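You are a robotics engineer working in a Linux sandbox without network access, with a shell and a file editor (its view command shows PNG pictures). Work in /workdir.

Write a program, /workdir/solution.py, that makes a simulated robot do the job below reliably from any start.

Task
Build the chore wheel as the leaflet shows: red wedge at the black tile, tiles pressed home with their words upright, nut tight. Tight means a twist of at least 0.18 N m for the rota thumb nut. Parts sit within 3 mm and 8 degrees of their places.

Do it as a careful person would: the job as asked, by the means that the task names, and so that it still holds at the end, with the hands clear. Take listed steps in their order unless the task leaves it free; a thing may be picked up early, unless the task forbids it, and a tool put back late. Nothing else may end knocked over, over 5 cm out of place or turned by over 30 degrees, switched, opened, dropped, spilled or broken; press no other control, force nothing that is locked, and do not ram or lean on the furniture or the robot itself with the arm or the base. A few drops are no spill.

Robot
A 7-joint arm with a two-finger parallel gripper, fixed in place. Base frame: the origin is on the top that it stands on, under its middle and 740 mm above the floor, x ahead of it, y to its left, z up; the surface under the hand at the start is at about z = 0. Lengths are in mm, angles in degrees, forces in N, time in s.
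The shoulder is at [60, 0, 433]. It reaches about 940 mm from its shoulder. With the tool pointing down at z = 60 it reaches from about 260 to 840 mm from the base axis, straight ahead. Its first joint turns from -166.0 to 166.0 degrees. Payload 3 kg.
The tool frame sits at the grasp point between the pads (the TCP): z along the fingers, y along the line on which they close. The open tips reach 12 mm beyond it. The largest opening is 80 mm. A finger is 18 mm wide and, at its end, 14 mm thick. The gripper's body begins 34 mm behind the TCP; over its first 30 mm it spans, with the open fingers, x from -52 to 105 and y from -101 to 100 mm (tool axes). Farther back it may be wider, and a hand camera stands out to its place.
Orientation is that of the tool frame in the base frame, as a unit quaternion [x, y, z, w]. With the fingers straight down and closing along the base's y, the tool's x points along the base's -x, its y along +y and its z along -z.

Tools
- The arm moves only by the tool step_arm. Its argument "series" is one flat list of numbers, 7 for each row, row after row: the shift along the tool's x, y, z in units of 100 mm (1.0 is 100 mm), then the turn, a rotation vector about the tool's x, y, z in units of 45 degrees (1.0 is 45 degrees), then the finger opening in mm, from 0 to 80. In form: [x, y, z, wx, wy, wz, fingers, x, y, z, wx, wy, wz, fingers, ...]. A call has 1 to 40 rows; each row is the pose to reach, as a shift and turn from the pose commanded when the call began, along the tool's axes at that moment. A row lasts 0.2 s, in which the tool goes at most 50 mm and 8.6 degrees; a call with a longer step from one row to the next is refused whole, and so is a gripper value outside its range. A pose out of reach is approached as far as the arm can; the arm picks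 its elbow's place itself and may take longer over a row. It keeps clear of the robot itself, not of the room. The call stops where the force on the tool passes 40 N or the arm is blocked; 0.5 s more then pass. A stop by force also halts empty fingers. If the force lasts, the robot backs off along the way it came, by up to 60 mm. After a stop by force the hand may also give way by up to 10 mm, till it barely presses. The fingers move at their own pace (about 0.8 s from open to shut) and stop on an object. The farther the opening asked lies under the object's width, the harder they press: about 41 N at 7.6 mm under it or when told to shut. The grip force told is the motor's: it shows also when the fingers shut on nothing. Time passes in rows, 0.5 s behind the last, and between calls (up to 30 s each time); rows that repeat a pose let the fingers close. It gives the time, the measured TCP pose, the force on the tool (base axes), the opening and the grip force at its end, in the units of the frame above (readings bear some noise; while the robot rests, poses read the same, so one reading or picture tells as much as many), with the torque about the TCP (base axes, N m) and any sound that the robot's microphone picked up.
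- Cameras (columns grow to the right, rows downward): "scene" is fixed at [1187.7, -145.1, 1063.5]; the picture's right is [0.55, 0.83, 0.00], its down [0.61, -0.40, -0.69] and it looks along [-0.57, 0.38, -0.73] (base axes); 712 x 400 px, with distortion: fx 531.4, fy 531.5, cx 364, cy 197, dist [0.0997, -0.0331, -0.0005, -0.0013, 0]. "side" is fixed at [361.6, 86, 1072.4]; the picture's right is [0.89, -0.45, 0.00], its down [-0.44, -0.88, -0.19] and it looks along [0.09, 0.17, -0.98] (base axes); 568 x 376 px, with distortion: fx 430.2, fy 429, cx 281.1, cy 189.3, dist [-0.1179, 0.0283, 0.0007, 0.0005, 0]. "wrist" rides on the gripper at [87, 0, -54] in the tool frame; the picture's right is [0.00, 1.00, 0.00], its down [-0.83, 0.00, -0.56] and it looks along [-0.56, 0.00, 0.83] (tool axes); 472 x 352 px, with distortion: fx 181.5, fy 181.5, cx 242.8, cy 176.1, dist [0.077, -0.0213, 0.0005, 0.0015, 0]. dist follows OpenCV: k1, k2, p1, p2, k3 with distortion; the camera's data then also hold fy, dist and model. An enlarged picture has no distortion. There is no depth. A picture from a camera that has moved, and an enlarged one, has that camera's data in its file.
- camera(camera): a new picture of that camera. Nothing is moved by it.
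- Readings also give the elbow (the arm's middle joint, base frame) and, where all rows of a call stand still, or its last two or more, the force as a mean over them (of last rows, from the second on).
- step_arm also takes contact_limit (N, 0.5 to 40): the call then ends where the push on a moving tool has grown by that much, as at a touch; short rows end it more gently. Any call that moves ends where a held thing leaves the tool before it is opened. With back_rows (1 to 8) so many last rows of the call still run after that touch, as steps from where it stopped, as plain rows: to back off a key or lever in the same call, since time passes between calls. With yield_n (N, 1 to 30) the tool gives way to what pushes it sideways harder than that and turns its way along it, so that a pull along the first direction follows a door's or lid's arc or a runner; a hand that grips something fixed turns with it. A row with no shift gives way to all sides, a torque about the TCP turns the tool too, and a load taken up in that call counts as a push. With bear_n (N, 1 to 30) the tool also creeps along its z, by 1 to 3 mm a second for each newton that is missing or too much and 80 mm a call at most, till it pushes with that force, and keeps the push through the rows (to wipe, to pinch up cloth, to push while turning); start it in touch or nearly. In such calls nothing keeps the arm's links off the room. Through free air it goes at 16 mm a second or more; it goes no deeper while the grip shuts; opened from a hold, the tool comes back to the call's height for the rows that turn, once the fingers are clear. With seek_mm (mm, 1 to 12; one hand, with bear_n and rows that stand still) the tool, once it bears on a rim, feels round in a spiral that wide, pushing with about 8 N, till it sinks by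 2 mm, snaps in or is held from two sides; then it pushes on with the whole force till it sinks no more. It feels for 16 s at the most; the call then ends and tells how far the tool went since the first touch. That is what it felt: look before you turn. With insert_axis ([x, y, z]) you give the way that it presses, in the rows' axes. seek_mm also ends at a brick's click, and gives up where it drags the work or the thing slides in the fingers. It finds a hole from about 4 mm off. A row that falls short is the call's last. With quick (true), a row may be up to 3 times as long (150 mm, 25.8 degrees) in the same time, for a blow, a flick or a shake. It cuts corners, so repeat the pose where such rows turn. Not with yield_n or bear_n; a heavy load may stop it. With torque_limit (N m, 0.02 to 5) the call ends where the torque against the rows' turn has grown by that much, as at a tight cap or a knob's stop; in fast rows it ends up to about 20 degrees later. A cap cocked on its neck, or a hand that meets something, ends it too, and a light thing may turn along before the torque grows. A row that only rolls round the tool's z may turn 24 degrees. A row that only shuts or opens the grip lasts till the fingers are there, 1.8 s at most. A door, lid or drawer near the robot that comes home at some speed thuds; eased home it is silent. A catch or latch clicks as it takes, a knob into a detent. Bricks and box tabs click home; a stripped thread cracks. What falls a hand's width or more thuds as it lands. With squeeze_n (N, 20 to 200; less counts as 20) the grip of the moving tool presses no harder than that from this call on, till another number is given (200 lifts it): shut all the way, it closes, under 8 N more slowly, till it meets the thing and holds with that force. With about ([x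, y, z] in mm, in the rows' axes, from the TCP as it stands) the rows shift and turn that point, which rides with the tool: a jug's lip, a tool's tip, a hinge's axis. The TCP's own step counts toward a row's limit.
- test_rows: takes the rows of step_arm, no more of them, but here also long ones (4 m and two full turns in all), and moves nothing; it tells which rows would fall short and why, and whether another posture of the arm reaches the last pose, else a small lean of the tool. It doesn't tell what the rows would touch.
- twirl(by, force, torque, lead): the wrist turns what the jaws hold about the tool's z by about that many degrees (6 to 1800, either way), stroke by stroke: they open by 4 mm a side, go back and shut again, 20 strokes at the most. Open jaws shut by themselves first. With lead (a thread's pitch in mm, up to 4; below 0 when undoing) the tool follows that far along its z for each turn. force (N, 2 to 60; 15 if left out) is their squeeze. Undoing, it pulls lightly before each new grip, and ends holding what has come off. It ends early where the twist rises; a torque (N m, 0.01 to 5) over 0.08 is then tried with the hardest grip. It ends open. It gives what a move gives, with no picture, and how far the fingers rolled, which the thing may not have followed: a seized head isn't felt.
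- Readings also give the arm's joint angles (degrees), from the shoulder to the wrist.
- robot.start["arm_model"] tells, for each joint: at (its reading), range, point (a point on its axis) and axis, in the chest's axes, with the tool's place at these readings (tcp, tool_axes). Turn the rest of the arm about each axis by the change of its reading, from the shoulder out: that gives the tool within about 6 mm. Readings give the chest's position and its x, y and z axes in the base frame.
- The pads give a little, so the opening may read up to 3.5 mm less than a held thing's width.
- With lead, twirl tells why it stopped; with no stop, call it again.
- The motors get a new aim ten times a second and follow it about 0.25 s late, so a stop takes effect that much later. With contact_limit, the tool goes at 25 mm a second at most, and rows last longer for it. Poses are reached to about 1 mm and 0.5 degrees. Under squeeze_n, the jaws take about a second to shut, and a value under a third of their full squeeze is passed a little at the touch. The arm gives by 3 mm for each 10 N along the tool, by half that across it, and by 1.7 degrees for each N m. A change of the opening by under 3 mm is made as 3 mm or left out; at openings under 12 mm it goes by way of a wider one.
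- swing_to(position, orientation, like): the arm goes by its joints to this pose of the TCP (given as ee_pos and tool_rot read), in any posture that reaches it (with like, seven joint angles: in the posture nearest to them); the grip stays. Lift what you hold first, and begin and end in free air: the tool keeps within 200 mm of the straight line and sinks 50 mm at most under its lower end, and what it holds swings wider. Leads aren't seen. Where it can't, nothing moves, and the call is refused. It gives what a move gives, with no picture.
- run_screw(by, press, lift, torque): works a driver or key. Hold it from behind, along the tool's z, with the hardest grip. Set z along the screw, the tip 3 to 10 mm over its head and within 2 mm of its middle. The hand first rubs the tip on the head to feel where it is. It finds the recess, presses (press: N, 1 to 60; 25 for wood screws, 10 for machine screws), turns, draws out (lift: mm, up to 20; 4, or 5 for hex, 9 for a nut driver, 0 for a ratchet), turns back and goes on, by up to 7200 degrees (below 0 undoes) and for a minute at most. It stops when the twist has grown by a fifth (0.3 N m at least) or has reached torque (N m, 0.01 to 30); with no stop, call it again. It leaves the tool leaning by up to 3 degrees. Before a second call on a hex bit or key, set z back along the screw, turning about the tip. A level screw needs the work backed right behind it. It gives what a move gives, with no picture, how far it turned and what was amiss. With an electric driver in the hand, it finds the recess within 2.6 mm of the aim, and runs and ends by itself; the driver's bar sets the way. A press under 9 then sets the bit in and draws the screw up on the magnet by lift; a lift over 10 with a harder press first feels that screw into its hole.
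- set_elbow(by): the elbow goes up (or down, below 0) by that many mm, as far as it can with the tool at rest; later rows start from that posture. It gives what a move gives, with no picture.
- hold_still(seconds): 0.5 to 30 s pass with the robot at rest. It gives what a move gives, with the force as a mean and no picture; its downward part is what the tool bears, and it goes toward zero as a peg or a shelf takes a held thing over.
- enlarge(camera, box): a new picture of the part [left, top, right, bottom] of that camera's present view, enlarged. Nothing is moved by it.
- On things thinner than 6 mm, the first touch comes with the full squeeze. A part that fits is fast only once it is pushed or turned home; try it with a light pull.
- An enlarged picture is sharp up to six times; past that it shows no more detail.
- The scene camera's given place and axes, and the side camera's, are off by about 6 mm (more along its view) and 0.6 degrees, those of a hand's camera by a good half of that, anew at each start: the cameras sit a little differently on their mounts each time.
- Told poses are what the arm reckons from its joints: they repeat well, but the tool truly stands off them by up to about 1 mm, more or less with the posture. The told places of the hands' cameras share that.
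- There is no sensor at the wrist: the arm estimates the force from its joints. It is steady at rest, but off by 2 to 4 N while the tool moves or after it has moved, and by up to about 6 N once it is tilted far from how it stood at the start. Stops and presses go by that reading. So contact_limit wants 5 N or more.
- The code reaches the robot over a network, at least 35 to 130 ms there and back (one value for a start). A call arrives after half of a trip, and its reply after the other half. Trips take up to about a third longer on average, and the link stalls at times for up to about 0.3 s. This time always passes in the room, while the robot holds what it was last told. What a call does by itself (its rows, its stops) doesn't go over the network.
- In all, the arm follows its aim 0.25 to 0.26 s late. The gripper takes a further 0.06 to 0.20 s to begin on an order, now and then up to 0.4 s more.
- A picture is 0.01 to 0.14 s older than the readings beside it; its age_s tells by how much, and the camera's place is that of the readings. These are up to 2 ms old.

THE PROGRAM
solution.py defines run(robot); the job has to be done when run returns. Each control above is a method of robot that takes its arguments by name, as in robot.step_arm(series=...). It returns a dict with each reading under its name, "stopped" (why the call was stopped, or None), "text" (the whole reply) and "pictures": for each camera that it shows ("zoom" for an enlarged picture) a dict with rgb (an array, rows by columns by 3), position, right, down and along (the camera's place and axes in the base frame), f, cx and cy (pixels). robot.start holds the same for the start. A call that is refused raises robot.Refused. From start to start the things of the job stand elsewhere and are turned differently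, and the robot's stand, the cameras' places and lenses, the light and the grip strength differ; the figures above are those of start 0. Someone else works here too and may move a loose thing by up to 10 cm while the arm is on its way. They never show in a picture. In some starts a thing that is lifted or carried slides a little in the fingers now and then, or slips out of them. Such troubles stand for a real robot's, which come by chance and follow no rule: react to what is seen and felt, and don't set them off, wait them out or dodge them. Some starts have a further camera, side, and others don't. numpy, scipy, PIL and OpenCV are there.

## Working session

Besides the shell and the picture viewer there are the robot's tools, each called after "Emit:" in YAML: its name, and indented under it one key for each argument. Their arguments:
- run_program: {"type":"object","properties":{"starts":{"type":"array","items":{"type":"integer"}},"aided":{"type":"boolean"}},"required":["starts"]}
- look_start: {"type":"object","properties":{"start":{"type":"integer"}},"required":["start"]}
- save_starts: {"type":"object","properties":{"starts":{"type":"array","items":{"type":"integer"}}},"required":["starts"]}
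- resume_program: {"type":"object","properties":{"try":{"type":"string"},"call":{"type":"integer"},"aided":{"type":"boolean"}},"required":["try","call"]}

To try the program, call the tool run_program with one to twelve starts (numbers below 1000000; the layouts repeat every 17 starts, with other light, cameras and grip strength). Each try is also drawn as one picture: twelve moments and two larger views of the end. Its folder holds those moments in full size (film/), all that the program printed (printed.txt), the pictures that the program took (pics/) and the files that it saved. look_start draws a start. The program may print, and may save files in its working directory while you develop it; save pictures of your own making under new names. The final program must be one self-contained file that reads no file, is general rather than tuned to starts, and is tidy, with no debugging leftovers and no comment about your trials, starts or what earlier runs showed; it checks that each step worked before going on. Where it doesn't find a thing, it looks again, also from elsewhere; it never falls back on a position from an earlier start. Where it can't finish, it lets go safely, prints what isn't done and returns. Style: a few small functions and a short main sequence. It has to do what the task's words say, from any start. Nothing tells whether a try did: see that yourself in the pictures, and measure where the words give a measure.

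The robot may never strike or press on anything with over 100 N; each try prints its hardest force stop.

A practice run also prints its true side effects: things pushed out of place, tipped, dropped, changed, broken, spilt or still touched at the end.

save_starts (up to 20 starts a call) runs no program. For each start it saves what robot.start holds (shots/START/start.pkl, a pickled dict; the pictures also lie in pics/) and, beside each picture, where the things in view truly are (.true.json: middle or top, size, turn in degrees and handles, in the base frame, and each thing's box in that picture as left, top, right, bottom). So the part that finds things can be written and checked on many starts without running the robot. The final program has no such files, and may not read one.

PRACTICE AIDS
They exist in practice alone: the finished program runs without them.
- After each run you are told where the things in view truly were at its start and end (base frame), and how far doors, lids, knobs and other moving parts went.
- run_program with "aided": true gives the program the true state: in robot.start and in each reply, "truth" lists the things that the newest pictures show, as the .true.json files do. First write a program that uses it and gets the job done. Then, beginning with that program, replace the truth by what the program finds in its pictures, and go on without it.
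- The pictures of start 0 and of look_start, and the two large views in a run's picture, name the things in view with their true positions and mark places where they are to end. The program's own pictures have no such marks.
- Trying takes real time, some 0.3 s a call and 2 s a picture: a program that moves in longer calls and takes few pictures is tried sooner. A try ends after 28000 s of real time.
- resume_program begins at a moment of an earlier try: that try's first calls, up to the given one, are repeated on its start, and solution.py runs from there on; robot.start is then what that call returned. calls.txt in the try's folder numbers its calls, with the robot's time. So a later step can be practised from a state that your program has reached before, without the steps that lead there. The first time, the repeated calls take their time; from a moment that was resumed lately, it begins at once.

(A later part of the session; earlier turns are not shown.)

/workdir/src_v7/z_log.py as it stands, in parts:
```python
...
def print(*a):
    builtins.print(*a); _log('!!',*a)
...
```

```bash
cd /workdir && cat src/a_geom.py src/a2_parts.py
```

```text
"""Builds the chore wheel: tiles, spacer, disc, wedges, hub cap and thumb nut, in that order.

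Poses are 4 x 4 matrices in the base frame (mm, degrees). A part's own frame lies in the
middle of its underside, z up; the board's lies under its stud, a wedge's on the wheel's axis.
"""
import contextlib

import cv2
import numpy as np
from numpy.linalg import inv, norm
from scipy import ndimage
from scipy.spatial.transform import Rotation


class Trouble(Exception):
    """A step did not go as it should."""


# ---------------------------------------------------------------- poses

def frame(place=(0, 0, 0), axes=np.eye(3)):
    pose = np.eye(4)
    pose[:3, :3], pose[:3, 3] = axes, place
    return pose


def at(x=0, y=0, z=0, yaw=0):
    return frame((x, y, z), Rotation.from_euler("z", yaw, degrees=True).as_matrix())


def twist(six):
    """The pose for a shift and a rotation vector."""
    return frame(six[:3], Rotation.from_rotvec(six[3:], degrees=True).as_matrix())


def untwist(pose):
    return np.r_[pose[:3, 3], Rotation.from_matrix(pose[:3, :3]).as_rotvec(degrees=True)]


def tool_at(place, yaw, lean=0):
    """The tool pointing down; it leans, with its camera on the upper side, towards yaw."""
    return frame(place, Rotation.from_euler("ZY", [yaw, 180 + lean], degrees=True).as_matrix())


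def apply(pose, points):
    return points @ pose[:3, :3].T + pose[:3, 3]


def between(a, b, share):
    return a @ twist(untwist(inv(a) @ b) * share)


def gap(a, b):
    """Distance and angle between two poses."""
    six = untwist(inv(a) @ b)
    return norm(six[:3]), norm(six[3:])


def wrap(angle, period=360):
    return (angle + period / 2) % period - period / 2


def yaw_of(pose):
    return np.degrees(np.arctan2(-pose[0, 1], pose[1, 1]))


def tilt_of(pose):
    return np.degrees(np.arccos(min(1, abs(pose[2, 2]))))


# ---------------------------------------------------------------- shapes

def circle(radius, x=0, y=0, corners=36):
    angles = np.arange(corners) * 2 * np.pi / corners
    return np.c_[x + radius * np.cos(angles), y + radius * np.sin(angles)]


def oblong(width, depth, x=0, y=0, rounding=0):
    signs = np.array([[1, 1], [-1, 1], [-1, -1], [1, -1]])
    corners = signs * [width / 2 - rounding, depth / 2 - rounding] + [x, y]
    if not rounding:
        return corners
    ring = circle(rounding, corners=12)
    return np.array([corners[k] + ring[(3 * k + j) % 12] for k in range(4) for j in range(4)])


def side_normals(outline):
    sides = np.roll(outline, -1, 0) - outline
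    return np.c_[sides[:, 1], -sides[:, 0], np.zeros(len(sides))] / norm(sides, axis=1)[:, None]


class Shape:
    """Convex prisms, and points along the edges that a camera can see of them.

    An edge point holds its place, its direction, the normals of the two faces that meet
    there, whether it shows while both of them face the camera, and the size of its bevel.
    """

    def __init__(self, bevel=0):
        self.solids, self.edges, self.bevel = [], np.zeros((0, 14)), bevel

    def solid(self, outline, low, high):
        normals = side_normals(outline)
        self.solids.append((np.vstack([normals, [0, 0, 1], [0, 0, -1]]),
                            np.r_[(normals[:, :2] * outline).sum(1), high, -low]))
        return self

    def line(self, a, b, face, other, step, crease=False):
        count = max(1, round(norm(b - a) / step))
        points = a + (np.arange(count)[:, None] + 0.5) / count * (b - a)
        rest = np.r_[(b - a) / norm(b - a), face, other, crease, self.bevel * (np.dot(face, other) < 0.3)]
        self.edges = np.vstack([self.edges, np.c_[points, np.tile(rest, (count, 1))]])

    def rim(self, outline, z, up, step=2, hole=False, crease=False):
        normals = side_normals(outline) * (-1 if hole else 1)
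        for a, b, normal in zip(outline, np.roll(outline, -1, 0), normals):
            self.line(np.r_[a, z], np.r_[b, z], normal, [0, 0, up], step, crease)
        return self

    def prism(self, outline, low, high, step=2, crease=True):
        normals = side_normals(outline)
        for k, corner in enumerate(outline):
            self.line(np.r_[corner, low], np.r_[corner, high], normals[k], normals[k - 1], step)
        self.rim(outline, high, 1, step, crease=crease).rim(outline, low, -1, step)
        return self.solid(outline, low, high)

    def add(self, other, pose):
        for normals, offsets in other.solids:
            normals = normals @ pose[:3, :3].T
            self.solids.append((normals, offsets + normals @ pose[:3, 3]))
        vectors = [other.edges[:, k:k + 3] @ pose[:3, :3].T for k in (3, 6, 9)]
        moved = np.column_stack([apply(pose, other.edges[:, :3]), *vectors, other.edges[:, 12:]])
        self.edges = np.vstack([self.edges, moved])
        return self

    def distance(self, points):
        """About how far the nearest of the points is from the shape; below 0 inside it."""
        return min((points @ normals.T - offsets).max(1).min() for normals, offsets in self.solids)

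    def hides(self, points, eye, margin):
        hidden = np.zeros(len(points), bool)
        for normals, offsets in self.solids:
            slope = (eye - points) @ normals.T
            cut = (offsets + margin - points @ normals.T) / np.where(abs(slope) < 1e-9, 1e-9, slope)
            enters = np.where(slope <= -1e-9, cut, 0).max(1).clip(0)
            hidden |= enters < np.where(slope > -1e-9, cut, 1).min(1).clip(None, 1)
        return hidden

    def edges_seen_from(self, eye):
        """The places and directions of the edge points that show from there."""
        points, directions, face, other, crease, bevel = np.split(self.edges, [3, 6, 9, 12, 13], axis=1)
        first, second = (((eye - points) * normal).sum(1, keepdims=True) for normal in (face, other))
        shown = ((first * second < 0) | (first > 0) & (crease > 0))[:, 0]
        shown[shown] = ~self.hides(points[shown], eye, -0.3)
        inward = np.where(first * second > 0, (face + other) / 2, np.where(abs(first) > abs(second), face, other))
        return (points - bevel * inward)[shown], directions[shown]


BOARD_TOP, SOCKET_TOP, STUD_TOP = 18, 24, 82
SOCKETS = {"purple tile": (-94, -70), "green tile": (94, -70), "black tile": (0, 97)}
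KNOB_RADIUS = 35.5


def board_shape():
    shape = Shape().prism(oblong(263.4, 243.4, 0, 20, 14), 0, BOARD_TOP, 7, crease=False)
    for x, y in SOCKETS.values():
        for outline, hole in ((oblong(62.1, 30, x, y), False), (oblong(57.3, 25.5, x, y), True)):
            shape.rim(outline, SOCKET_TOP, 1, 3, hole).rim(outline, BOARD_TOP, -1, 3, hole)
        for side in (-1, 1):
            shape.solid(oblong(62.1, 2.25, x, y + side * 13.875), BOARD_TOP, SOCKET_TOP)
            shape.solid(oblong(2.4, 30, x + side * 29.85, y), BOARD_TOP, SOCKET_TOP)
    return shape.prism(circle(3.75, corners=24), BOARD_TOP, STUD_TOP - 0.5, 1.5, crease=False)


def disc_shape():
    shape = Shape().rim(circle(70, corners=72), 11.3, 1, 6, crease=True)
    shape.rim(circle(70, corners=72), 0, -1, 6).solid(circle(70), 0, 5.8)
    shape.rim(circle(66.2, corners=72), 11.3, 1, 6, hole=True, crease=True)
    for yaw in (0, 120, 240):
        shape.prism(oblong(3, 52, 0, -40) @ at(yaw=yaw)[:2, :2].T, 5.8, 11.2, 3)
    shape.prism(circle(14.05, corners=24), 5.8, 38.2)
    return shape.rim(circle(4.25, corners=16), 38.2, 1, hole=True, crease=True)


def wedge_shape():
    angles = np.radians(np.linspace(31.3, 148.7, 13))
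    outline = np.vstack([65.55 * np.c_[np.cos(angles), np.sin(angles)], [-22.8, 14.85], [22.8, 14.85]])
    return Shape().prism(outline, 0, 10).prism(circle(6.6, 0, KNOB_RADIUS, 20), 10, 26)


def round_shape(radius, height, hole=0):
    shape = Shape().prism(circle(radius), 0, height)
    return shape.rim(circle(hole, corners=24), height, 1, hole=True, crease=True) if hole else shape


def hand_boxes(opening):
    """Fingers, palm, back plate, camera and wrist: width, depth, x, y, low, high in tool axes."""
    fingers = [box for side in (-1, 1) for box in (
        (18, 14.5, 0, side * (opening / 2 + 7.25), -6, 12),
        (20, 14, 0, side * (opening / 2 + 14), -14, -6),
        (21, 16, 0, side * (opening / 2 + 19), -34, -14))]
    return fingers + [(42, 200, 0, 0, -55, -34), (62, 204, 0, 0, -130, -55), (24, 38, -40, 0, -98, -58),
                      (16, 30, 82, 0, -84, -57), (24, 30, 101, 0, -78, -46), (92, 92, 0, 0, -290, -130)]


def hand_points(opening):
    grids = []
    for width, depth, x, y, low, high in hand_boxes(opening):
        spans = (x - width / 2, x + width / 2), (y - depth / 2, y + depth / 2), (low, high)
        step = 4.5 if depth < 20 else 12 if low > -140 else 40
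        ticks = [np.linspace(a, b, int((b - a) / step) + 2) for a, b in spans]
        grids.append(np.stack(np.meshgrid(*ticks), -1).reshape(-1, 3))
    return np.vstack(grids)


def hand_shape(opening):
    shape = Shape()
    for width, depth, x, y, low, high in hand_boxes(opening)[:7]:
        shape.solid(oblong(width, depth, x, y), low, high)
    return shape


SHOULDER = np.array([60, 0])
STAND = Shape().solid(oblong(347, 347, -26.5, 43.5), 68, 100).solid(circle(72, *SHOULDER, 16), 100, 500)
LEAFLET = Shape().add(Shape().solid(oblong(560, 200, 0, 100), 0, 310), twist([0, 165, 0, -29, 0, 0]))


# ---------------------------------------------------------------- the kit

class Look:
    """How a thing looks from above: its shape, the height of its face, its colour (hue, how far that
    may stray, least and most saturation, and at will the most brightness), the turn after which it
    is the same again (0 for any), and the word on its face with the height of the letters."""

    def __init__(self, shape, face, colour, period=360, word=None):
        self.shape, self.face, self.colour, self.period, self.word = shape, face, colour, period, word

    def corners(self, margin=0):
        points = self.shape.edges[:, :3]
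        spans = zip(points.min(0) - margin, points.max(0) + margin)
        return np.stack(np.meshgrid(*spans), -1).reshape(-1, 3)


class Part(Look):
    """seat: its place on the board; entry: how far above that it begins to fit; tips: how high above
    its underside the finger tips stay; grips: (yaw, width) pairs; handle: where it is gripped;
    rest: from how far above its seat it is pressed or screwed home."""

    def __init__(self, look, seat, entry, tips, grips, handle=(0, 0), rest=0):
        super().__init__(*look)
        self.seat, self.entry, self.tips, self.grips, self.handle, self.rest = seat, entry, tips, grips, handle, rest


def all_round(width, step=15):
    return [(yaw, width) for yaw in range(0, 360, step)]


def tile(name, colour, word):
    look = Shape(0.55).prism(oblong(56, 24), 0, 18, 1.5), 18, colour, 360, word
    return Part(look, at(*SOCKETS[name], BOARD_TOP), 6, 9.5, [(90, 56), (270, 56), (0, 24), (180, 24)], rest=1.2)


def wedge(yaw, colour):
    grips = [(turn, 13) for turn in (90, 270, 65, 115, 245, 295)]
    return Part((wedge_shape(), 10, colour), at(z=33, yaw=yaw), 6, 12, grips, (0, KNOB_RADIUS))


def tipped(name, quarters):
    """The part as it lies after so many quarter turns about its x axis."""
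    part, face = PARTS[name], {"cap": (26, 21.5), "nut": (11, 14.6)}.get(name, (18, 24))[quarters % 2]
    turn = twist([0, 0, 0, 90 * quarters, 0, 0])
    corners = apply(turn, part.corners())
    shape = Shape().add(part.shape, at(0, -corners[:, 1].mean(), -corners[:, 2].min()) @ turn)
    length, depth, height = np.ptp(corners, axis=0)
    grips = all_round(length) if length - depth < 1 else [(90, length), (270, length), (0, depth), (180, depth)]
    colour = *part.colour, 120 if name == "black tile" else 255
    return Part((shape, face, colour, 180), None, 0, max(height / 2 - 12, 2), grips)


def grey(saturation):
    return 0, 180, 0, saturation


BOARD = Look(board_shape(), BOARD_TOP, grey(0.42))
CAP_SHAPE = round_shape(21.5, 26, 4.4).rim(circle(14.45), 0, -1, hole=True, crease=True)
NUT_SHAPE = Shape().rim(circle(14), 16, 1, crease=True).solid(circle(14), 5, 16)
NUT_SHAPE.prism(circle(14.6), 5, 15.3, crease=False).solid(circle(10.25), 0, 5)
NUT_SHAPE.rim(circle(10.25), 0, -1, hole=True, crease=True).rim(circle(4.35, corners=24), 0, -1, hole=True, crease=True)
PARTS = {
    "purple tile": tile("purple tile", (270, 30, 0.25, 1), ("BATH", 12.5)),
    "green tile": tile("green tile", (112, 35, 0.3, 1), ("FLOORS", 8.3)),
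    "black tile": tile("black tile", grey(0.5), ("BINS", 14)),
    "spacer": Part((round_shape(20.1, 10, 4.35), 10, grey(0.35), 0), at(z=BOARD_TOP), 64, 1.5, all_round(40)),
    "disc": Part((disc_shape(), 11.3, (32, 14, 0.45, 1), 120), at(z=28), 54, 20, all_round(28, 30)),
    "blue wedge": wedge(120, (211, 18, 0.5, 1)),
    "yellow wedge": wedge(-120, (50, 12, 0.65, 1)),
    "red wedge": wedge(0, (2, 16, 0.5, 1)),
    "cap": Part((CAP_SHAPE, 26, (44, 16, 0.4, 1), 0), at(z=45), 21, 16.5, all_round(43), rest=1.5),
    "nut": Part((NUT_SHAPE, 16, grey(0.45), 0), at(z=71), 11, 4, all_round(30), rest=6.8),
}
ORDER = list(PARTS)
TIPPED = {name: [name + ", upside down", name + ", on its side"] for name in [*SOCKETS, "cap", "nut"]}
PARTS.update({form: tipped(name, 2 + k) for name, forms in TIPPED.items() for k, form in enumerate(forms)})
```

```bash
cd /workdir && cat src/b_vision.py src/b2_find.py
```

```text
# ---------------------------------------------------------------- pictures

def project(picture, points):
    """Pixels of points given in the camera's axes; far off the picture for those out of its sight."""
    x, y = (points[..., k] / np.maximum(points[..., 2], 1e-3) for k in (0, 1))
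    square = x * x + y * y
    k1, k2, p1, p2, k3 = picture.get("dist", np.zeros(5))
    gain = 1 + k1 * square + k2 * square ** 2 + k3 * square ** 3
    u = x * gain + 2 * p1 * x * y + p2 * (square + 2 * x * x)
    v = y * gain + 2 * p2 * x * y + p1 * (square + 2 * y * y)
    pixels = np.stack([picture["f"] * u + picture["cx"], picture.get("fy", picture["f"]) * v + picture["cy"]], -1)
    return np.where((square < 2.9)[..., None], pixels, 3000 * np.sign(np.stack([x, y], -1)))


def sample(image, pixels):
    return cv2.remap(image, pixels.astype(np.float32), None, cv2.INTER_LINEAR, borderMode=cv2.BORDER_REPLICATE)


class View:
    """A picture with its camera, and the hand (a shape and its pose) where that is in the way."""

    def __init__(self, picture, hand=()):
        self.picture, self.rgb, self.hand = picture, picture["rgb"], list(hand)
        self.pose = frame(picture["position"], np.array([picture[k] for k in ("right", "down", "along")]).T)
        smooth = cv2.GaussianBlur(16 * np.sqrt(self.rgb.astype(np.float32) + 4), (0, 0), 1)
        self.slopes = [cv2.Sobel(smooth, cv2.CV_32F, k, 1 - k) / 8 for k in (1, 0)]
        self.grain = np.median(norm(self.slopes[0], axis=2))

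    def pixels(self, points, pose=np.eye(4)):
        return project(self.picture, apply(inv(self.pose) @ pose, points))

    def shows(self, pixels, border=4):
        return ((pixels > border) & (pixels < np.array(self.rgb.shape[1::-1]) - 1 - border)).all(-1)

    def outline(self, shape, pose, blockers):
        """The shape's edge points that are in sight, and the way across each edge in the picture."""
        eye = inv(pose) @ self.pose[:, 3]
        points, directions = shape.edges_seen_from(eye[:3])
        pixels = self.pixels(points, pose)
        seen = self.shows(pixels)
        for other, place in list(blockers) + self.hand:
            local = inv(place) @ pose
            seen[seen] = ~other.hides(apply(local, points[seen]), (local @ eye)[:3], 0.3)
        along = (self.pixels(points + 0.1 * directions, pose) - pixels)[seen]
        return points[seen], along[:, ::-1] * [1, -1] / (norm(along, axis=1)[:, None] + 1e-9)

    def edges_across(self, pixels, across, half):
        """On lines across the pixels: how clear an edge lies at each step (0 to 1), and just where."""
        steps = np.arange(-half - 1, half + 2)
        probes = pixels[:, None] + steps[:, None] * across[:, None]
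        along = (across[:, ::-1] * [1, -1])[:, None]
        slope = sum(sample(self.slopes[k], probes + side * along) * across[:, k, None, None].astype(np.float32)
                    for k in (0, 1) for side in (-2.5, 0, 2.5)) / 3
        strength = norm(slope, axis=2)
        sharp = norm(slope - 0.8 * ndimage.median_filter(slope, (1, 11, 1)), axis=2)[:, 1:-1]
        before, middle, after = strength[:, :-2], strength[:, 1:-1], strength[:, 2:]
        merit = (middle >= before) * (middle > after) * sharp ** 2 / (sharp ** 2 + (2.5 * self.grain + 0.5) ** 2)
        return merit, steps[1:-1] + (0.5 * (before - after) / (before - 2 * middle + after - 1e-9)).clip(-0.5, 0.5)


def best_change(merit, slope, values, spreads, share, sharpest):
    """The change of the values that moves most edge points onto edges: a swarm search."""
    chance, half = np.random.default_rng(0), merit.shape[1] // 2
    rows = np.arange(len(merit)) * merit.shape[1]
    kept = np.zeros((1, len(values)))
    for stage, blur in enumerate(np.geomspace(max(half / 7, 1.5), max(sharpest, 1), 5)):
        hill = -0.5 * (np.arange(-int(2 * blur), int(2 * blur) + 1)[None] / blur) ** 2
        eased = ndimage.grey_dilation(merit, structure=0.6 * hill).ravel()
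        jitter = chance.normal(size=(1500, len(values))) * spreads * share * 0.45 ** stage
        tried = np.vstack([kept, kept[np.arange(1500) % len(kept)] + jitter])
        steps = (tried.astype(np.float32) @ slope.T.astype(np.float32) + (half + 0.5)).astype(int)
        score = 60 * eased[rows + steps.clip(0, 2 * half)].mean(1) - 0.5 * (((values + tried) / spreads) ** 2).sum(1)
        kept = tried[np.argsort(-score)[:50]]
    return kept[0]


def least_squares_change(merit, offsets, slope, values, spreads, weight):
    """The change that fits the nearest edges best; offsets and slope count in standard errors."""
    change = np.zeros(len(values))
    for _ in range(5):
        trust = merit * np.exp(-0.5 * ((offsets - (slope @ change)[:, None]) / 2.5) ** 2)
        nearest = np.arange(len(merit)), trust.argmax(1)
        pull = slope.T * trust[nearest] * weight / len(merit)
        change = np.linalg.solve(pull @ slope + np.diag(spreads ** -2), pull @ offsets[nearest] - values / spreads ** 2)
    return change, trust[nearest].mean()


def fit(views, shape, poses_for, spreads, blockers=(), shares=(1, 0.3, 0, 0)):
    """The values that lay the shape's edges on those of the pictures, and how well they lie (0 to 1).

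    poses_for gives the shape's pose in each view; spreads say how far each value may stray from 0.
    """
    spreads = np.asarray(spreads, float)
    values, support = np.zeros(len(spreads)), 0
    for share in shares:
        nudged = [poses_for(values + nudge) for nudge in 1e-3 * np.eye(len(values))]
        lines, slopes, errors = [], [], []
        for k, (view, pose) in enumerate(zip(views, poses_for(values))):
            points, across = view.outline(shape, pose, blockers)
            if len(points) > 10:
                pixels = view.pixels(points, pose)
                lines.append((view, pixels, across))
                slopes.append([((view.pixels(points, poses[k]) - pixels) * across).sum(1) * 1e3 for poses in nudged])
                scale = view.picture["f"] / norm(apply(pose, points) - view.pose[:3, 3], axis=1)
                errors.append(np.hypot(0.15 * scale, 0.45))
        if not lines:
            return values, 0
        slope, error = np.hstack(slopes).T, np.concatenate(errors)[:, None]
        half = int(min(2.5 * share * np.percentile(norm(slope * spreads, axis=1), 95) + 7, 80))
        merit, offsets = map(np.vstack, zip(*(view.edges_across(*line, half) for view, *line in lines)))
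        if share:
            values = values + best_change(merit, slope, values, spreads, share, 1.5 * error.mean())
        else:
            change, support = least_squares_change(merit, offsets / error, slope / error, values, spreads, 25 * len(lines))
            values = values + change
    return values, support


def refine(views, shape, guess, spreads, pivot=None, blockers=(), **options):
    """The shape's pose near the guess; it may shift along and turn about the pivot's axes."""
    pivot = guess if pivot is None else pivot

    def moved(six):
        return pivot @ twist(six) @ inv(pivot) @ guess

    six, support = fit(views, shape, lambda six: [moved(six)] * len(views), spreads, blockers, **options)
    return moved(six), support


# ---------------------------------------------------------------- finding things

def flattened(view, plane, half, step):
    """The picture laid on the plane, half pixels to each side: columns along its x, rows along its y."""
    ticks = np.arange(-half, half + 1) * step
    points = apply(plane, np.stack(np.meshgrid(ticks, ticks, [0]), -1)[:, :, 0])
    pixels = view.pixels(points)
    seen = view.shows(pixels, 1)
    seen[seen] = ~STAND.hides(points[seen], view.pose[:3, 3], 0)
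    return np.float32(sample(view.rgb, pixels)), np.float32(seen)


def edge_field(rgb):
    """For each pixel the way across its edge, as a vector at twice that angle; long at clear edges."""
    smooth = cv2.GaussianBlur(16 * np.sqrt(rgb + 4), (0, 0), 1)
    x, y = (cv2.Sobel(smooth, cv2.CV_32F, k, 1 - k) / 8 for k in (1, 0))
    field = np.stack([(x * x - y * y).sum(2), 2 * (x * y).sum(2)], -1)
    return field / ((x * x + y * y).sum(2, keepdims=True) + 8)


def tinted(rgb, colour):
    hue, stray, least, most, brightest = (*colour, 255)[:5]
    hsv = cv2.cvtColor(rgb, cv2.COLOR_RGB2HSV)
    glare = (hsv[..., 2] > 235) & (hsv[..., 1] < least)
    vivid = (hsv[..., 1] >= least) & (hsv[..., 1] <= most) & (hsv[..., 2] <= brightest)
    return np.float32(glare | vivid & (abs(wrap(hsv[..., 0] - hue)) <= stray))


def lettering(word, height, step):
    """The white word as it stands on a tile's face."""
    ink = cv2.putText(np.zeros((120, 400), np.uint8), word, (10, 90), cv2.FONT_HERSHEY_SIMPLEX, 3, 255, 14)
    x, y, width, depth = cv2.boundingRect(ink)
    ticks = [np.arange(-round(size / step), round(size / step) + 1) * step for size in (25, 9.5)]
    pixels = np.stack(np.meshgrid(*ticks), -1) * [width / 43, -depth / height] + [x + width / 2, y + depth / 2]
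    return sample(cv2.GaussianBlur(np.float32(ink), (0, 0), 3.5 * step), pixels)


def stencils(look, step):
    """The edges of a thing's face, and its area, as filters for a flattened picture."""
    edges = look.shape.edges
    x, y, _, along_x, along_y = edges[(abs(edges[:, 2] - look.face) < 0.5) & (abs(edges[:, 5]) < 0.1), :5].T
    half = int(abs(np.r_[x, y]).max() / step) + 1
    pixels = np.int32(np.round(np.c_[x, y] / step)) + half
    rim, area = np.zeros((2 * half + 1, 2 * half + 1, 2), np.float32), np.zeros((2 * half + 1,) * 2, np.float32)
    np.add.at(rim, tuple(pixels.T[::-1]), np.c_[along_y ** 2 - along_x ** 2, -2 * along_x * along_y] / len(x))
    cv2.fillConvexPoly(area, cv2.convexHull(pixels), 1)
    return rim, area / area.sum()


def matched(image, stencil, method=cv2.TM_CCORR):
    rows, columns = (size // 2 for size in stencil.shape[:2])
    return cv2.matchTemplate(cv2.copyMakeBorder(image, rows, rows, columns, columns, cv2.BORDER_CONSTANT), stencil, method)


def likeness(rgb, look, step):
    """How well the colour, and the word if there is one, fit with the thing at each pixel (0 to 1)."""
    score = (matched(tinted(rgb, look.colour), stencils(look, step)[1]) / 0.45).clip(0, 1)
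    if look.word:
        strokes = (image - cv2.GaussianBlur(image, (0, 0), 3 / step) for image in (rgb.min(2), lettering(*look.word, step)))
        score *= matched(*strokes, cv2.TM_CCOEFF_NORMED).clip(0)
    return score


def likeness_at(view, look, pose):
    rgb, _ = flattened(view, pose @ at(z=look.face), int(abs(look.corners()[:, :2]).max()) + 4, 1)
    middle = len(rgb) // 2
    return likeness(rgb, look, 1)[middle - 3:middle + 4, middle - 3:middle + 4].max()


def sightings(view, look, middle, reach, step):
    """Scores and poses, the best first, of what may be the thing, upright near the middle and on its level."""
    half, rim, found = int(reach / step), stencils(look, step)[0], []
    flat, seen = flattened(view, at(*middle[:2], middle[2] + look.face), half, step)
    for yaw in np.arange(0, look.period or 1, 3 if look is BOARD else 5):
        turn = cv2.getRotationMatrix2D((half, half), float(yaw), 1)
        rgb, inside = (cv2.warpAffine(image, turn, seen.shape) for image in (flat, seen))
        score = 1 if look.word else matched(edge_field(rgb) * cv2.erode(inside, None, iterations=2)[..., None], rim)
        score = score * likeness(rgb, look, step) * inside
        peaks = np.argwhere((score == ndimage.maximum_filter(score, 9)) & (score > 0.6 * score.max() + 0.02))
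        found += [(score[y, x], at(*middle, yaw) @ at((x - half) * step, (y - half) * step)) for y, x in peaks]
    kept = []
    for score, pose in sorted(found, key=lambda pair: -pair[0])[:200]:
        if len(kept) < 4 and all(gap(pose, other)[0] > 20 for _, other in kept):
            kept.append((score, pose))
    return kept
```

```bash
cd /workdir && awk '/GRASP black/{f=1} f{print; n++} n>70{exit}' runs/060_start109/log.txt | cut -c1-230
```

```text
GRASP black tile yaw 90 lean 0 56 [715.37  19.09  24.5  179.72] t 148.4
  [42] examine<recognise<pick [ 0.11  0.58  1.39  0.08  0.01 -0.03] 0.85
SEEN black tile [735.4 234.    4.4] 90 0 sure 1.85 like 0.83
    feel<pick [735.6 233.7  25.8] F [-1.0, 0.1, -0.1] w 67.0 j [5, -7, 39, -157] t 160.0 
    pick [735.5 233.7  25.9] F [-1.0, 0.2, 0.0] w 67.0 j [5, -7, 39, -157] t 161.2 
  [43] pick [-0.13  0.   -0.04  0.13  0.02 -0.07] 0.82
    grip<pick [735.5 233.7  25.8] F [-0.6, 0.0, 0.1] w 55.1 j [5, -7, 39, -157] t 163.3 
  [44] see_board<bring<fit_in [-0.09 -0.68 -0.04 -0.02  0.17 -0.04] 0.88
  [45] see_held<bring<fit_in [-0.05  0.49  0.05  0.07 -0.21 -0.05] 0.79
  [46] see_held<bring<fit_in [ 1.69  0.21 -1.75 -0.78 -3.62 -0.66] 0.87
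  [47] see_board<see_seat<bring [-0.13  0.29  0.13 -0.05  0.05 -0.05] 0.92
    go<bring [ 0.32 -0.1   8.79 -0.06 -0.2   0.09] F [-1.1, 0.4, -1.9] w 55.1 j [-10, 17, 14, -52] t 174.2 
    feel<insert [ 0.4   0.28  4.28  0.19 -0.12  0.01] F [-1.6, -0.3, 1.9] w 55.1 j [-10, 17, 13, -52] t 176.5 stopped in row 7: touch
    feel<insert [ 0.5   0.27  3.99 -0.14 -0.11  0.25] F [-1.4, -0.3, 1.3] w 55.1 j [-10, 16, 14, -52] t 178.0 stopped in row 4: touch
  [48] see_held<insert<fit_in [ 0.02  0.03 -0.34 -0.01 -1.45 -0.03] 0.83
  [49] see_held<insert<fit_in [-0.87  0.14  1.56  0.6   3.38 -0.21] 0.88
    insert<fit_in [-3.29 -5.59  3.1   1.22 -0.02  0.46] F [4.2, -5.5, 6.1] w 55.1 j [-10, 16, 13, -51] t 185.6 the tool went since the first touch: [-3.3, -6.2, -0.7]
    feel<insert [-3.7  -5.1   1.49  1.47  0.06  0.46] F [-0.9, -0.4, -1.5] w 55.1 j [-9, 16, 12, -52] t 186.9 heard: snap | stopped in row 3: touch
    feel<insert [-3.73 -5.13  1.49  1.39  0.14  0.46] F [-5.1, -0.5, 1.3] w 55.1 j [-9, 16, 13, -51] t 187.9 
  [50] see_held<insert<fit_in [-0.09 -0.01  0.74  0.29  0.09  0.74] 0.71
  [51] see_held<insert<fit_in [ 2.78 -0.62 -2.92 -0.09 -4.57  0.09] 0.82
    insert<fit_in [ -8.34 -12.88   3.2    5.24   0.55  -0.26] F [-5.3, 0.1, 10.2] w 55.1 j [-9, 13, 13, -49] t 204.4 the tool went since the first touch: [-4.8, -6.6, -1.4]
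    feel<insert [ -8.24 -12.89   3.2    5.24   0.55  -0.26] F [-0.8, 0.6, 0.8] w 55.1 j [-9, 13, 13, -49] t 205.8 stopped in row 4: touch
  [52] see_held<insert<fit_in [ 0.21 -0.09 -1.35  0.16 -1.05  0.12] 0.79
  [53] see_held<insert<fit_in [ 0.75 -0.05 -1.61 -0.16 -2.71 -0.32] 0.79
    insert<fit_in [ -9.49 -17.96   4.5    6.7    0.31  -0.02] F [-2.7, -0.9, 0.9] w 55.1 j [-8, 12, 11, -49] t 213.4 the tool went since the first touch: [-1.3, -5.5, 0.0] | stopped in row 2: it sank and bears again, or is held fr
    feel<insert [ -9.49 -17.82   4.5    6.86   0.3   -0.18] F [0.2, -0.1, -0.5] w 55.1 j [-8, 12, 11, -49] t 214.7 stopped in row 3: touch
  [54] see_held<insert<fit_in [-0.31  0.17  0.28 -0.09  0.76  0.05] 0.78
  [55] see_held<insert<fit_in [-0.57  0.26  0.48  0.03  0.82  0.2 ] 0.79
!! black tile - it does not go in
    back_out<recover [ -9.65 -17.71   4.22   6.18   0.3   -0.23] F [-3.8, -1.3, 0.0] w 55.1 j [-8, 12, 11, -49] t 216.1 
    feel<back_out [-10.11 -18.09  82.02   6.33  -0.35  -0.18] F [-0.7, 1.3, -7.6] w 55.1 j [-12, 9, 18, -46] t 219.8 
    unwind<recover [-10.34 -17.58 131.17   7.86  -3.02 -25.51] F [-1.1, 0.1, -0.8] w 5.6 j [-8, 1, 22, -16] t 223.4 stopped: the held thing left the tool; the commanded pose is now the measured one
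OVERLOOK [391.72 280.5    0.  ] True t 228.7
  [56] find_board<recover [ 0.15 -0.25  0.79  0.09 -0.08 -0.45] 0.77
BOARD [384.44 329.49   0.07] -9.44531785589065 spin 0
  [57] see_board<bring<fit_in [-1.14  0.66 -0.74 -0.06 -0.03  0.03] 0.77
!! black tile - it is not in the fingers
    back_out<recover [-0.53 -0.07 33.97 -0.15  0.07  0.01] F [-1.2, 0.0, -0.7] w 0.0 j [-5, -3, 30, -23] t 239.4 
    grip<back_out [398.8 429.5  66. ] F [-1.4, 0.3, -0.6] w 9.9 j [-5, -3, 30, -23] t 240.6 
    unwind<recover [398.7 428.9 165.4] F [-1.0, 0.0, -0.3] w 9.9 j [-3, 3, 26, -2] t 244.2 
OVERLOOK [383.36 330.11  -0.  ] True t 248.8
  [58] find_board<recover [ 0.85  2.2   0.02 -0.01 -0.04 -0.25] 0.76
BOARD [384.16 329.68  -0.58] -9.246466051923814 spin 0
  [59] see_board<see_seat<sits [-0.83  0.47  0.23  0.01  0.14  0.02] 0.77
  [60] shows_seated<sits<is_home [ 0.51  0.08  0.27  1.51  0.09 -0.23] 0.89
SEATED black tile spin 0 t 258.8
    grip<press_with_tips [398.9 426.3 149.4] F [-1.4, 0.2, -0.8] w 0.0 j [5, -6, 25, -96] t 260.3 
    grip<let_go [399.  426.   55.1] F [-0.9, 0.6, -0.4] w 9.9 j [3, -7, 16, -95] t 263.5 
    let_go<press_with_tips [399.2 426.   59.8] F [-0.3, 0.3, -0.7] w 9.9 j [3, -7, 16, -95] t 264.3 
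    grip<let_go [399.1 426.5 115.2] F [-0.5, 0.1, -0.9] w 79.5 j [4, -7, 21, -95] t 267.5 
  [61] see_board<see_seat<sits [ 0.04  0.29 -0.03  0.02  0.06  0.04] 0.81
  [62] shows_seated<sits<is_home [ 0.26 -0.1   1.23  1.83  0.04 -0.29] 0.94
SEATED black tile spin 0 t 267.5
GRASP spacer yaw 60 lean 42 40 [272.67  61.86  19.39  59.95] t 267.5
  [63] examine<recognise<pick [-4.4   1.58  0.52 -0.    0.   -0.26] 0.97
SEEN spacer [184.2 242.    3.9] 0 0 sure 0.97 like 1.00
    feel<pick [184.4 241.7  20.4] F [-1.2, 0.4, 0.2] w 50.5 j [-13, 21, 44, -13] t 279.9 
    pick [184.4 241.6  20.4] F [-1.0, 0.4, 0.0] w 50.5 j [-13, 21, 44, -13] t 281.1 
  [64] pick [ 0.01  0.02  0.26  0.02 -0.01  0.03] 0.97
    grip<pick [184.4 241.6  20.4] F [-0.9, 0.4, 0.2] w 38.9 j [-13, 20, 44, -13] t 283.1 
  [65] see_board<bring<fit_in [ 0.3  -0.65 -0.01 -0.05 -0.05 -0.14] 0.87
  [66] see_held<bring<fit_in [ 0.01 -0.24  0.12 -0.02  0.01 -0.13] 0.88
  [67] see_held<bring<fit_in [ 0.25 -0.33  0.23 -0.1  -0.9  -0.69] 0.91
  [68] see_board<see_seat<bring [-0.02  0.28  0.17 -0.08 -0.06  0.05] 0.88
    go<bring [  0.06   0.45  67.22   0.09   0.3  -45.03] F [-0.3, -0.2, -0.6] w 38.9 j [-23, 39, 73, 5] t 291.0 
    go<bring [  0.     0.41  67.22  -0.24  -0.07 -44.97] F [-0.3, -0.5, -1.1] w 38.9 j [-23, 38, 73, 5] t 292.4 
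    go<bring [  0.     0.41  67.22  -0.24  -0.07 -44.97] F [-0.5, -0.5, -1.0] w 38.9 j [-23, 38, 73, 5] t 293.8 
    feel<insert [  0.31  -0.09  49.92  -0.24  -0.07 -44.97] F [-0.5, 0.8, 1.4] w 38.9 j [-23, 40, 72, 4] t 297.4 stopped in row 15: touch
    feel<insert [  0.31  -0.09  49.92  -0.24  -0.07 -44.97] F [-0.3, 0.6, 1.5] w 38.9 j [-23, 40, 72, 4] t 298.6 stopped in row 3: touch
  [69] see_held<insert<fit_in [ 0.04  0.    0.08 -0.02 -0.48 -0.14] 0.92
```

```bash
cd /workdir && grep -vE "^\s+\[[0-9]+\]" runs/060_start111/log.txt | awk '/GRASP purple/{f=1} f{print; n++} n>75{exit}' | cut -c1-200
```

```text
GRASP purple tile yaw 90 lean 40 56 [664.17  27.7   27.95 175.56] t 67.2
SEEN purple tile [647.8 308.2   4.7] 86 0 sure 1.92 like 0.78
    feel<pick [648.2 307.4  28.4] F [-0.2, 1.2, 0.1] w 67.0 j [-53, -65, -17, -45] t 91.1 
    pick [648.  307.6  28.5] F [-0.1, 1.6, 0.4] w 67.0 j [-54, -65, -17, -45] t 92.3 
    grip<pick [648.  307.7  28.6] F [0.1, 1.6, 0.8] w 55.0 j [-54, -65, -17, -45] t 94.3 
!! purple tile - there is no way to its place
    back_out<recover [461.89  70.49 -13.     0.03   0.06  83.62] F [0.1, 1.4, 0.7] w 55.0 j [-54, -65, -17, -45] t 95.8 
    unwind<recover [436.94  57.92 128.76  35.93 -22.14 -61.58] F [0.3, -0.3, -1.5] w 55.0 j [-1, 1, 34, -1] t 102.1 
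OVERLOOK [280.02 294.43   0.  ] True t 108.1
BOARD [279.96 294.32   0.01] 2.0259690877871512 spin 0
!! purple tile - there is no way to its place
    back_out<recover [138.28 129.48 258.69  11.69  -3.74 -39.  ] F [1.6, 0.2, -0.7] w 55.0 j [13, -1, 74, 2] t 111.1 
    feel<put_down [462.65  71.76 -12.5   -0.17  -0.36  83.59] F [-0.4, 3.1, 0.2] w 55.0 j [-3, -112, 20, -39] t 124.1 stopped in row 13: touch
    feel<put_down [462.23  71.52 -12.6   -0.08  -0.05  83.66] F [1.1, 2.6, -0.2] w 55.0 j [-3, -112, 19, -40] t 125.8 stopped in row 5: touch
    put_down<recover [648.3 308.5  29. ] F [0.7, 2.1, -0.1] w 60.0 j [-3, -111, 19, -41] t 129.8 
    grip<let_go [648.3 308.4  29. ] F [0.8, 1.9, -0.1] w 70.0 j [-3, -111, 19, -41] t 131.1 
    let_go<put_down [647.9 308.1  32.4] F [0.1, 2.4, -1.4] w 70.0 j [-3, -111, 19, -41] t 132.0 
    grip<let_go [648.4 308.7  88.8] F [0.7, 1.9, -0.6] w 80.0 j [-4, -106, 18, -47] t 134.9 
    unwind<recover [608.4 287.6 165.1] F [0.4, -1.0, -1.0] w 80.0 j [-1, 1, 34, 0] t 140.3 
OVERLOOK [279.96 294.32   0.  ] True t 146.4
BOARD [279.65 294.27   0.01] 2.086560665057177 spin 0
OVERLOOK [647.65 308.15   0.  ] True t 152.6
SEEN purple tile [647.9 308.6   3.8] 86 0 sure 1.96 like 0.78
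SEEN purple tile, upside down [647.9 308.6   3.8] 86 0 sure 0.96 like 1.00
SEEN purple tile, on its side [651.9 309.3  -4. ] 86 4 sure 0.79 like 1.00
SEEN green tile [654.4 394.4   4.2] 86 0 sure 1.88 like 0.80
SEEN blue wedge [534.8 277.6   3.5] -4 0 sure 0.88 like 1.00
NOT SEEN blue wedge [540.8 354.3   3.3] 176 0 sure 0.00 like 1.00
SEEN black tile [641.5 222.5   3.4] 86 0 sure 1.93 like 0.83
GRASP purple tile yaw 90 lean 40 56 [663.98  27.7   27.81 175.7 ] t 152.6
SEEN purple tile [647.7 308.2   4.8] 86 0 sure 1.94 like 0.79
    feel<pick [647.4 308.4  28.9] F [-0.4, 2.0, 0.5] w 67.0 j [-3, -110, 19, -41] t 174.7 
    pick [647.3 308.4  29. ] F [-0.5, 2.0, 0.5] w 67.0 j [-3, -111, 19, -41] t 176.0 
    grip<pick [647.4 308.5  29.2] F [-0.2, 2.3, 0.0] w 55.0 j [-3, -110, 19, -41] t 177.9 
!! purple tile - there is no way to its place
    back_out<recover [462.35  70.47 -13.09   0.03   0.06  83.58] F [-0.3, 2.1, 0.1] w 55.0 j [-3, -110, 19, -41] t 179.4 
    unwind<recover [436.07  58.88 128.84  35.25 -22.25 -61.53] F [-0.4, -0.1, -0.3] w 55.0 j [-1, 1, 34, -1] t 185.7 
OVERLOOK [279.65 294.27   0.  ] True t 191.7
BOARD [280.08 294.9    0.01] 2.0462076136434075 spin 0
!! purple tile - there is no way to its place
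    back_out<recover [137.47 129.13 256.46  11.55  -3.88 -39.08] F [1.8, 0.2, -0.8] w 55.0 j [12, -1, 73, 2] t 194.6 
    feel<put_down [461.95  70.16 -12.89   0.01   0.26  83.68] F [1.2, 1.7, 0.2] w 55.0 j [-3, -110, 19, -42] t 208.0 stopped in row 15: touch
    feel<put_down [461.85  70.26 -12.89   0.01   0.26  83.68] F [0.5, 1.5, 0.2] w 55.0 j [-3, -110, 19, -42] t 209.4 stopped in row 4: touch
    put_down<recover [647.4 308.7  29.3] F [0.9, 1.6, -0.6] w 60.0 j [-3, -110, 19, -42] t 213.7 
    grip<let_go [647.4 308.7  29.3] F [0.9, 1.7, -0.4] w 70.0 j [-3, -110, 19, -42] t 215.0 
    let_go<put_down [647.1 308.5  32.9] F [0.3, 2.3, -1.4] w 70.0 j [-3, -109, 19, -42] t 215.9 
    grip<let_go [646.9 308.8  88.7] F [0.7, 2.6, -0.1] w 80.0 j [-4, -104, 18, -48] t 218.8 
    unwind<recover [609.1 288.  165.3] F [1.0, -1.5, 0.4] w 80.0 j [-1, 1, 34, -1] t 224.2 
OVERLOOK [280.08 294.9    0.  ] True t 230.2
BOARD [279.63 293.95   0.01] 2.0927130928298494 spin 0
OVERLOOK [647.74 308.16   0.  ] True t 236.7
SEEN purple tile [647.4 309.3   3.6] 86 0 sure 1.96 like 0.79
SEEN purple tile, upside down [647.4 309.3   3.7] 86 0 sure 0.96 like 1.00
NOT SEEN purple tile, on its side [650.5 309.2   1.5] 86 0 sure 0.00 like 1.00
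SEEN green tile [654.2 394.7   4.1] 86 0 sure 1.88 like 0.80
SEEN blue wedge [534.5 278.1   3.3] -5 0 sure 0.88 like 1.00
NOT SEEN blue wedge [545.7 357.3   2.9] 175 0 sure 0.00 like 1.00
SEEN black tile [641.1 222.9   3.3] 86 0 sure 1.92 like 0.82
GRASP purple tile yaw 0 lean 33 24 [663.86  27.76  27.73  85.73] t 236.7
SEEN purple tile [647.3 308.9   4.5] 86 0 sure 1.89 like 0.77
    feel<pick [647.7 308.8  28.6] F [1.0, 1.3, 0.8] w 35.6 j [1, -28, 68, -36] t 257.1 
    pick [647.6 308.9  28.6] F [1.0, 1.1, 0.9] w 35.6 j [1, -28, 68, -36] t 258.4 
    grip<pick [647.6 308.9  28.6] F [1.1, 1.4, 0.9] w 23.0 j [1, -28, 68, -36] t 260.1 
    go<bring [-0.49  0.93  8.78 -0.06  0.24 -0.01] F [0.7, -0.4, -0.4] w 23.0 j [18, 39, 23, 6] t 272.0 
    go<bring [ 0.51  0.69  8.88 -0.06  0.24 -0.01] F [0.0, 0.5, 0.1] w 23.0 j [18, 39, 23, 6] t 273.5 
    go<bring [ 0.51  0.69  8.88 -0.06  0.24 -0.01] F [0.0, 0.1, 0.1] w 23.0 j [18, 39, 23, 6] t 274.9 
    feel<insert [ 0.38  0.09  5.19 -0.06  0.24 -0.01] F [-0.7, -0.8, 0.4] w 23.0 j [18, 39, 22, 6] t 276.8 stopped in row 6: touch
    feel<insert [ 0.38  0.13  5.09  0.01  0.24 -0.16] F [-0.6, -1.3, 1.0] w 23.0 j [18, 39, 22, 6] t 278.1 stopped in row 3: touch
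    insert<fit_in [ 0.47 -0.17  0.54 -0.32 -0.09  0.1 ] F [-0.9, 0.2, 0.6] w 23.0 j [17, 38, 22, 5] t 281.0 the tool went since the first touch: [0.3, -0.2, -4.5] | heard: snap | stopped in row 2: it 
    feel<insert [ 0.47 -0.17  0.54 -0.32 -0.09  0.1 ] F [-0.8, 0.4, 0.3] w 23.0 j [17, 38, 22, 5] t 281.9 
    grip<let_go [ 0.24 -0.2   0.87 -0.37 -0.21  0.02] F [-0.7, -0.1, 0.0] w 33.0 j [17, 38, 22, 5] t 283.4 
    let_go<fit_in [189.7 220.7  45.6] F [-0.5, 0.0, -0.9] w 33.0 j [17, 38, 23, 6] t 284.2 
    grip<let_go [189.7 220.6 101.4] F [0.1, -0.3, -0.2] w 80.0 j [18, 37, 31, 10] t 287.3 
SEATED purple tile spin 0 t 287.3
GRASP green tile yaw 90 lean 0 56 [713.38  33.59  25.56 175.6 ] t 287.3
SEEN green tile [654.  393.7   4.4] 86 0 sure 1.89 like 0.80
```

```bash
cd /workdir && awk '/GRASP cap/{f=1} f{print; n++} n>48{exit}' runs/060_start109/log.txt | cut -c1-200
```

```text
GRASP cap yaw 90 lean 47 43 [240.37  91.84  34.33  89.22] t 473.9
  [133] examine<recognise<pick [-4.13  1.48  0.36 -0.06  0.02 -1.29] 0.95
SEEN cap [ 48.2 241.7   3.9] -2 0 sure 0.95 like 1.00
    feel<pick [ 47.3 240.6  34.4] F [-0.4, 0.7, 0.0] w 53.5 j [-3, 7, 46, -3] t 485.9 
    pick [ 47.4 240.9  34.5] F [-0.3, 0.8, -0.2] w 53.5 j [-3, 7, 46, -3] t 487.1 
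  [134] pick [-0.02 -0.09 -0.1  -0.05  0.01 -0.23] 0.95
    grip<pick [ 47.3 241.   34.5] F [-0.4, 0.8, 0.2] w 42.2 j [-3, 7, 46, -3] t 488.7 
    feel<put_down [ 97.48  58.97 -27.12  -0.27   0.12 -87.34] F [-1.4, -2.5, 1.1] w 42.2 j [-19, 46, 84, 16] t 499.7 stopped in row 13: touch
    feel<put_down [ 97.48  58.97 -27.12  -0.27   0.12 -87.34] F [-1.3, -2.2, 0.6] w 42.2 j [-19, 46, 84, 16] t 500.9 stopped in row 3: touch
    put_down<set_aside [492.8 367.3  48.9] F [-1.6, -1.4, 0.5] w 47.2 j [-19, 46, 84, 15] t 505.1 
    grip<let_go [492.8 367.3  48.9] F [-1.8, -1.4, 0.2] w 57.1 j [-19, 46, 84, 15] t 506.3 
    let_go<put_down [492.8 367.2  52.7] F [-1.5, -1.3, 0.0] w 57.1 j [-19, 46, 84, 15] t 507.1 
    grip<let_go [492.1 367.6 109.2] F [-0.3, -0.8, -0.6] w 79.9 j [-20, 44, 86, 17] t 510.2 
GRASP cap yaw 135 lean 0 43 [567.95  40.28  46.86  35.76] t 510.2
  [135] examine<recognise<pick [-0.46  0.69 -1.1   0.04  0.02  1.76] 0.84
SEEN cap [494.1 367.7  17.3] -97 0 sure 0.84 like 1.00
    feel<pick [493.9 367.4  46. ] F [-0.6, 0.6, -0.3] w 54.1 j [-18, 37, 22, -23] t 522.9 
    pick [493.8 367.4  46.1] F [-0.6, 0.6, -0.3] w 54.1 j [-18, 37, 22, -23] t 524.2 
  [136] pick [ 0.13 -0.24  0.58  0.03  0.05  0.26] 0.85
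    grip<pick [493.8 367.4  46.1] F [-0.5, 0.7, -0.4] w 41.6 j [-18, 37, 22, -23] t 525.7 
  [137] see_board<bring<fit_in [ 0.27  0.02  0.17 -0.09  0.04 -0.03] 0.84
  [138] see_wheel<see_board<bring [-0.68 -0.49  0.34  0.13 -0.1   0.22] 0.72
  [139] see_held<bring<fit_in [ 0.07  0.19 -0.13  0.01  0.11  0.01] 0.9
  [140] see_held<bring<fit_in [ 0.12  0.19 -0.17 -0.02  0.16 -0.16] 0.9
  [141] see_board<see_seat<bring [ 0.    0.1   0.   -0.06  0.06  0.04] 0.82
  [142] see_wheel<see_board<see_seat [-0.74 -0.59  0.47  0.29 -0.2   0.01] 0.73
    go<bring [ -0.69  -0.89  24.58   0.64   0.31 -75.17] F [-0.3, 0.5, -1.1] w 41.6 j [-14, 37, 13, -30] t 532.6 
    feel<insert [ -0.85  -1.13  15.68   0.64   0.31 -75.17] F [0.1, -0.1, 0.5] w 41.2 j [-14, 40, 12, -32] t 534.9 stopped in row 8: touch
    feel<insert [ -1.27  -0.6   15.28   0.64   0.31 -75.17] F [-0.4, -0.2, 0.9] w 41.2 j [-14, 39, 12, -32] t 536.2 stopped in row 4: touch
  [143] see_held<insert<fit_in [ 0.54  0.08 -0.17  0.8  -4.77  0.02] 0.8
  [144] see_held<insert<fit_in [ 0.72  0.15 -0.14  1.1  -5.64  0.64] 0.83
    feel<insert [  0.22   0.87  15.47   6.81  -0.1  -75.75] F [0.4, 0.2, 0.4] w 41.2 j [-14, 39, 12, -32] t 537.9 stopped in row 5: touch
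  [145] see_held<insert<fit_in [-0.01  0.   -0.    0.07 -0.12  0.  ] 0.84
  [146] see_held<insert<fit_in [-0.01  0.01 -0.01  0.08 -0.15  0.03] 0.84
    feel<insert [  0.15   0.87  15.47   6.83  -0.13 -75.75] F [-1.0, 0.1, 1.2] w 41.2 j [-14, 39, 12, -32] t 539.7 stopped in row 5: touch
  [147] see_held<insert<fit_in [ 0.05  0.   -0.07  0.03 -0.19 -0.  ] 0.85
  [148] see_held<insert<fit_in [ 0.06  0.   -0.07  0.06 -0.19  0.04] 0.85
    feel<insert [  0.16   0.99  15.45   7.04  -0.14 -75.75] F [-0.4, 0.3, -0.2] w 41.2 j [-14, 39, 12, -32] t 541.7 stopped in row 6: touch
  [149] see_held<insert<fit_in [ 0.11 -0.   -0.12  0.04 -0.4  -0.01] 0.84
  [150] see_held<insert<fit_in [ 0.14  0.   -0.14  0.05 -0.45 -0.14] 0.84
!! cap - it does not go in
    back_out<recover [  0.36   1.11  15.59   7.59  -0.16 -75.72] F [-0.5, 0.3, -0.3] w 41.2 j [-14, 39, 12, -32] t 543.1 
    feel<back_out [  0.48   0.63  54.69   7.59  -0.16 -75.72] F [-1.1, 0.4, -2.3] w 41.2 j [-20, 34, 16, -27] t 545.3 
    unwind<recover [  0.28   0.73  92.05   6.61  -0.64 -77.98] F [-0.2, -1.0, -1.0] w 41.2 j [-4, 4, 19, -3] t 548.6 
OVERLOOK [385.99 329.06   0.  ] True t 553.1
  [151] find_board<recover [ 0.47  2.39 -0.02  0.01 -0.08 -0.14] 0.72
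  [152] see_wheel<find_board<recover [ 0.14 -0.07  0.1  -0.01 -0.    7.4 ] 0.57
  [153] see_wheel<find_board<recover [ 0.13 -0.07  0.1  -0.01 -0.   -7.42] 0.56
  [154] see_wheel<find_board<recover [  0.11  -0.02   0.1   -0.01  -0.01 -16.63] 0.55
```

```bash
cd /workdir && for d in 060_start112 060_start113; do grep -B9 -A3 "fingers met" runs/$d/log.txt | cut -c1-180; echo; done; grep -h "went since the first touch" runs/058_*/log.txt runs/060_*/log.txt | sed -E 's/.*first touch: \[([^]]*)\].*/\1/' | python3 -c "
import sys,numpy as np
a=np.array([[float(x) for x in l.split(',')] for l in sys.stdin]); r=np.hypot(a[:,0],a[:,1]); print(len(a), np.sort(r).round(1))"
```

```text
  [91] examine<survey<find [-1.78 -0.13 -0.83 -0.01  0.02 -1.98] 0.53
  [92] examine<survey<find [ -2.17  -0.43 -20.44  -1.14   1.96  -0.92] 0.98
SEEN spacer [363.  300.5  17.6] -1 2 sure 0.98 like 1.00
GRASP spacer yaw 30 lean 42 40 [427.38  44.74  33.52  29.08] t 288.4
  [93] examine<recognise<pick [ 0.9   0.35  0.25  0.01 -0.03  0.26] 0.96
SEEN spacer [363.9 300.9  17.8] -1 2 sure 0.96 like 1.00
    feel<pick [374.1 306.7  44.3] F [1.2, 2.2, 1.8] w 50.9 j [-29, 34, 75, -12] t 298.0 stopped in row 5: touch
    feel<pick [373.7 306.5  44.3] F [0.7, 1.5, 1.4] w 50.9 j [-29, 34, 74, -12] t 299.0 stopped in row 3: touch
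    pick [373.8 306.6  44.5] F [0.2, 1.8, 0.9] w 50.9 j [-29, 34, 74, -12] t 300.2 
!! spacer - the fingers met something
    back_out<recover [373.8 306.6  44.5] F [0.2, 2.2, 0.9] w 50.9 j [-29, 34, 74, -12] t 301.3 
    unwind<recover [374.1 306.4 165. ] F [0.4, -0.6, -1.4] w 50.9 j [-6, 6, 17, -4] t 305.9 
OVERLOOK [388.95 299.62   0.  ] True t 310.4

  [41] shows_seated<sits<is_home [ 0.7  -0.17  1.14 -0.51 -0.55  0.01] 0.82
SEATED green tile spin 0 t 152.9
    unwind<ease_shoulder<choose_grasp [478.9 224.5 165. ] F [-0.2, -3.0, -1.2] w 80.0 j [-1, 0, 20, 0] t 158.7 
GRASP black tile yaw 90 lean 0 56 [735.08  18.73  24.95 182.52] t 158.7
  [42] examine<recognise<pick [ 0.03  0.72  0.3   0.11 -0.    0.05] 0.88
SEEN black tile [755.4 236.    3.7] 93 0 sure 1.88 like 0.81
    feel<pick [755.6 236.3  33.8] F [-1.0, 0.6, 0.9] w 67.0 j [24, -32, 47, -150] t 170.6 stopped in row 7: touch
    feel<pick [755.7 236.5  33.7] F [-0.3, -2.9, 0.5] w 67.0 j [24, -32, 47, -150] t 171.7 stopped in row 3: touch
    pick [755.7 236.5  33.8] F [-0.3, -2.7, -0.1] w 67.0 j [24, -32, 47, -150] t 172.9 
!! black tile - the fingers met something
    back_out<recover [755.7 236.5  33.8] F [-0.3, -2.6, 0.1] w 67.0 j [24, -32, 47, -150] t 174.1 
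    unwind<recover [647.4 199.7 164.9] F [-0.1, -0.2, -1.2] w 67.0 j [-2, 2, 34, -2] t 180.7 
OVERLOOK [391.58 302.39   0.  ] True t 186.2

45 [0.4 0.4 0.4 0.4 0.4 0.4 0.6 0.6 0.8 0.8 0.9 0.9 0.9 0.9 1.  1.  1.  1.1
 1.1 1.4 1.4 1.4 1.6 1.6 1.8 1.9 1.9 1.9 2.4 2.7 2.7 2.7 3.1 3.2 3.3 3.5
 3.6 4.  4.  4.3 4.4 5.2 5.7 7.  8.2]
```

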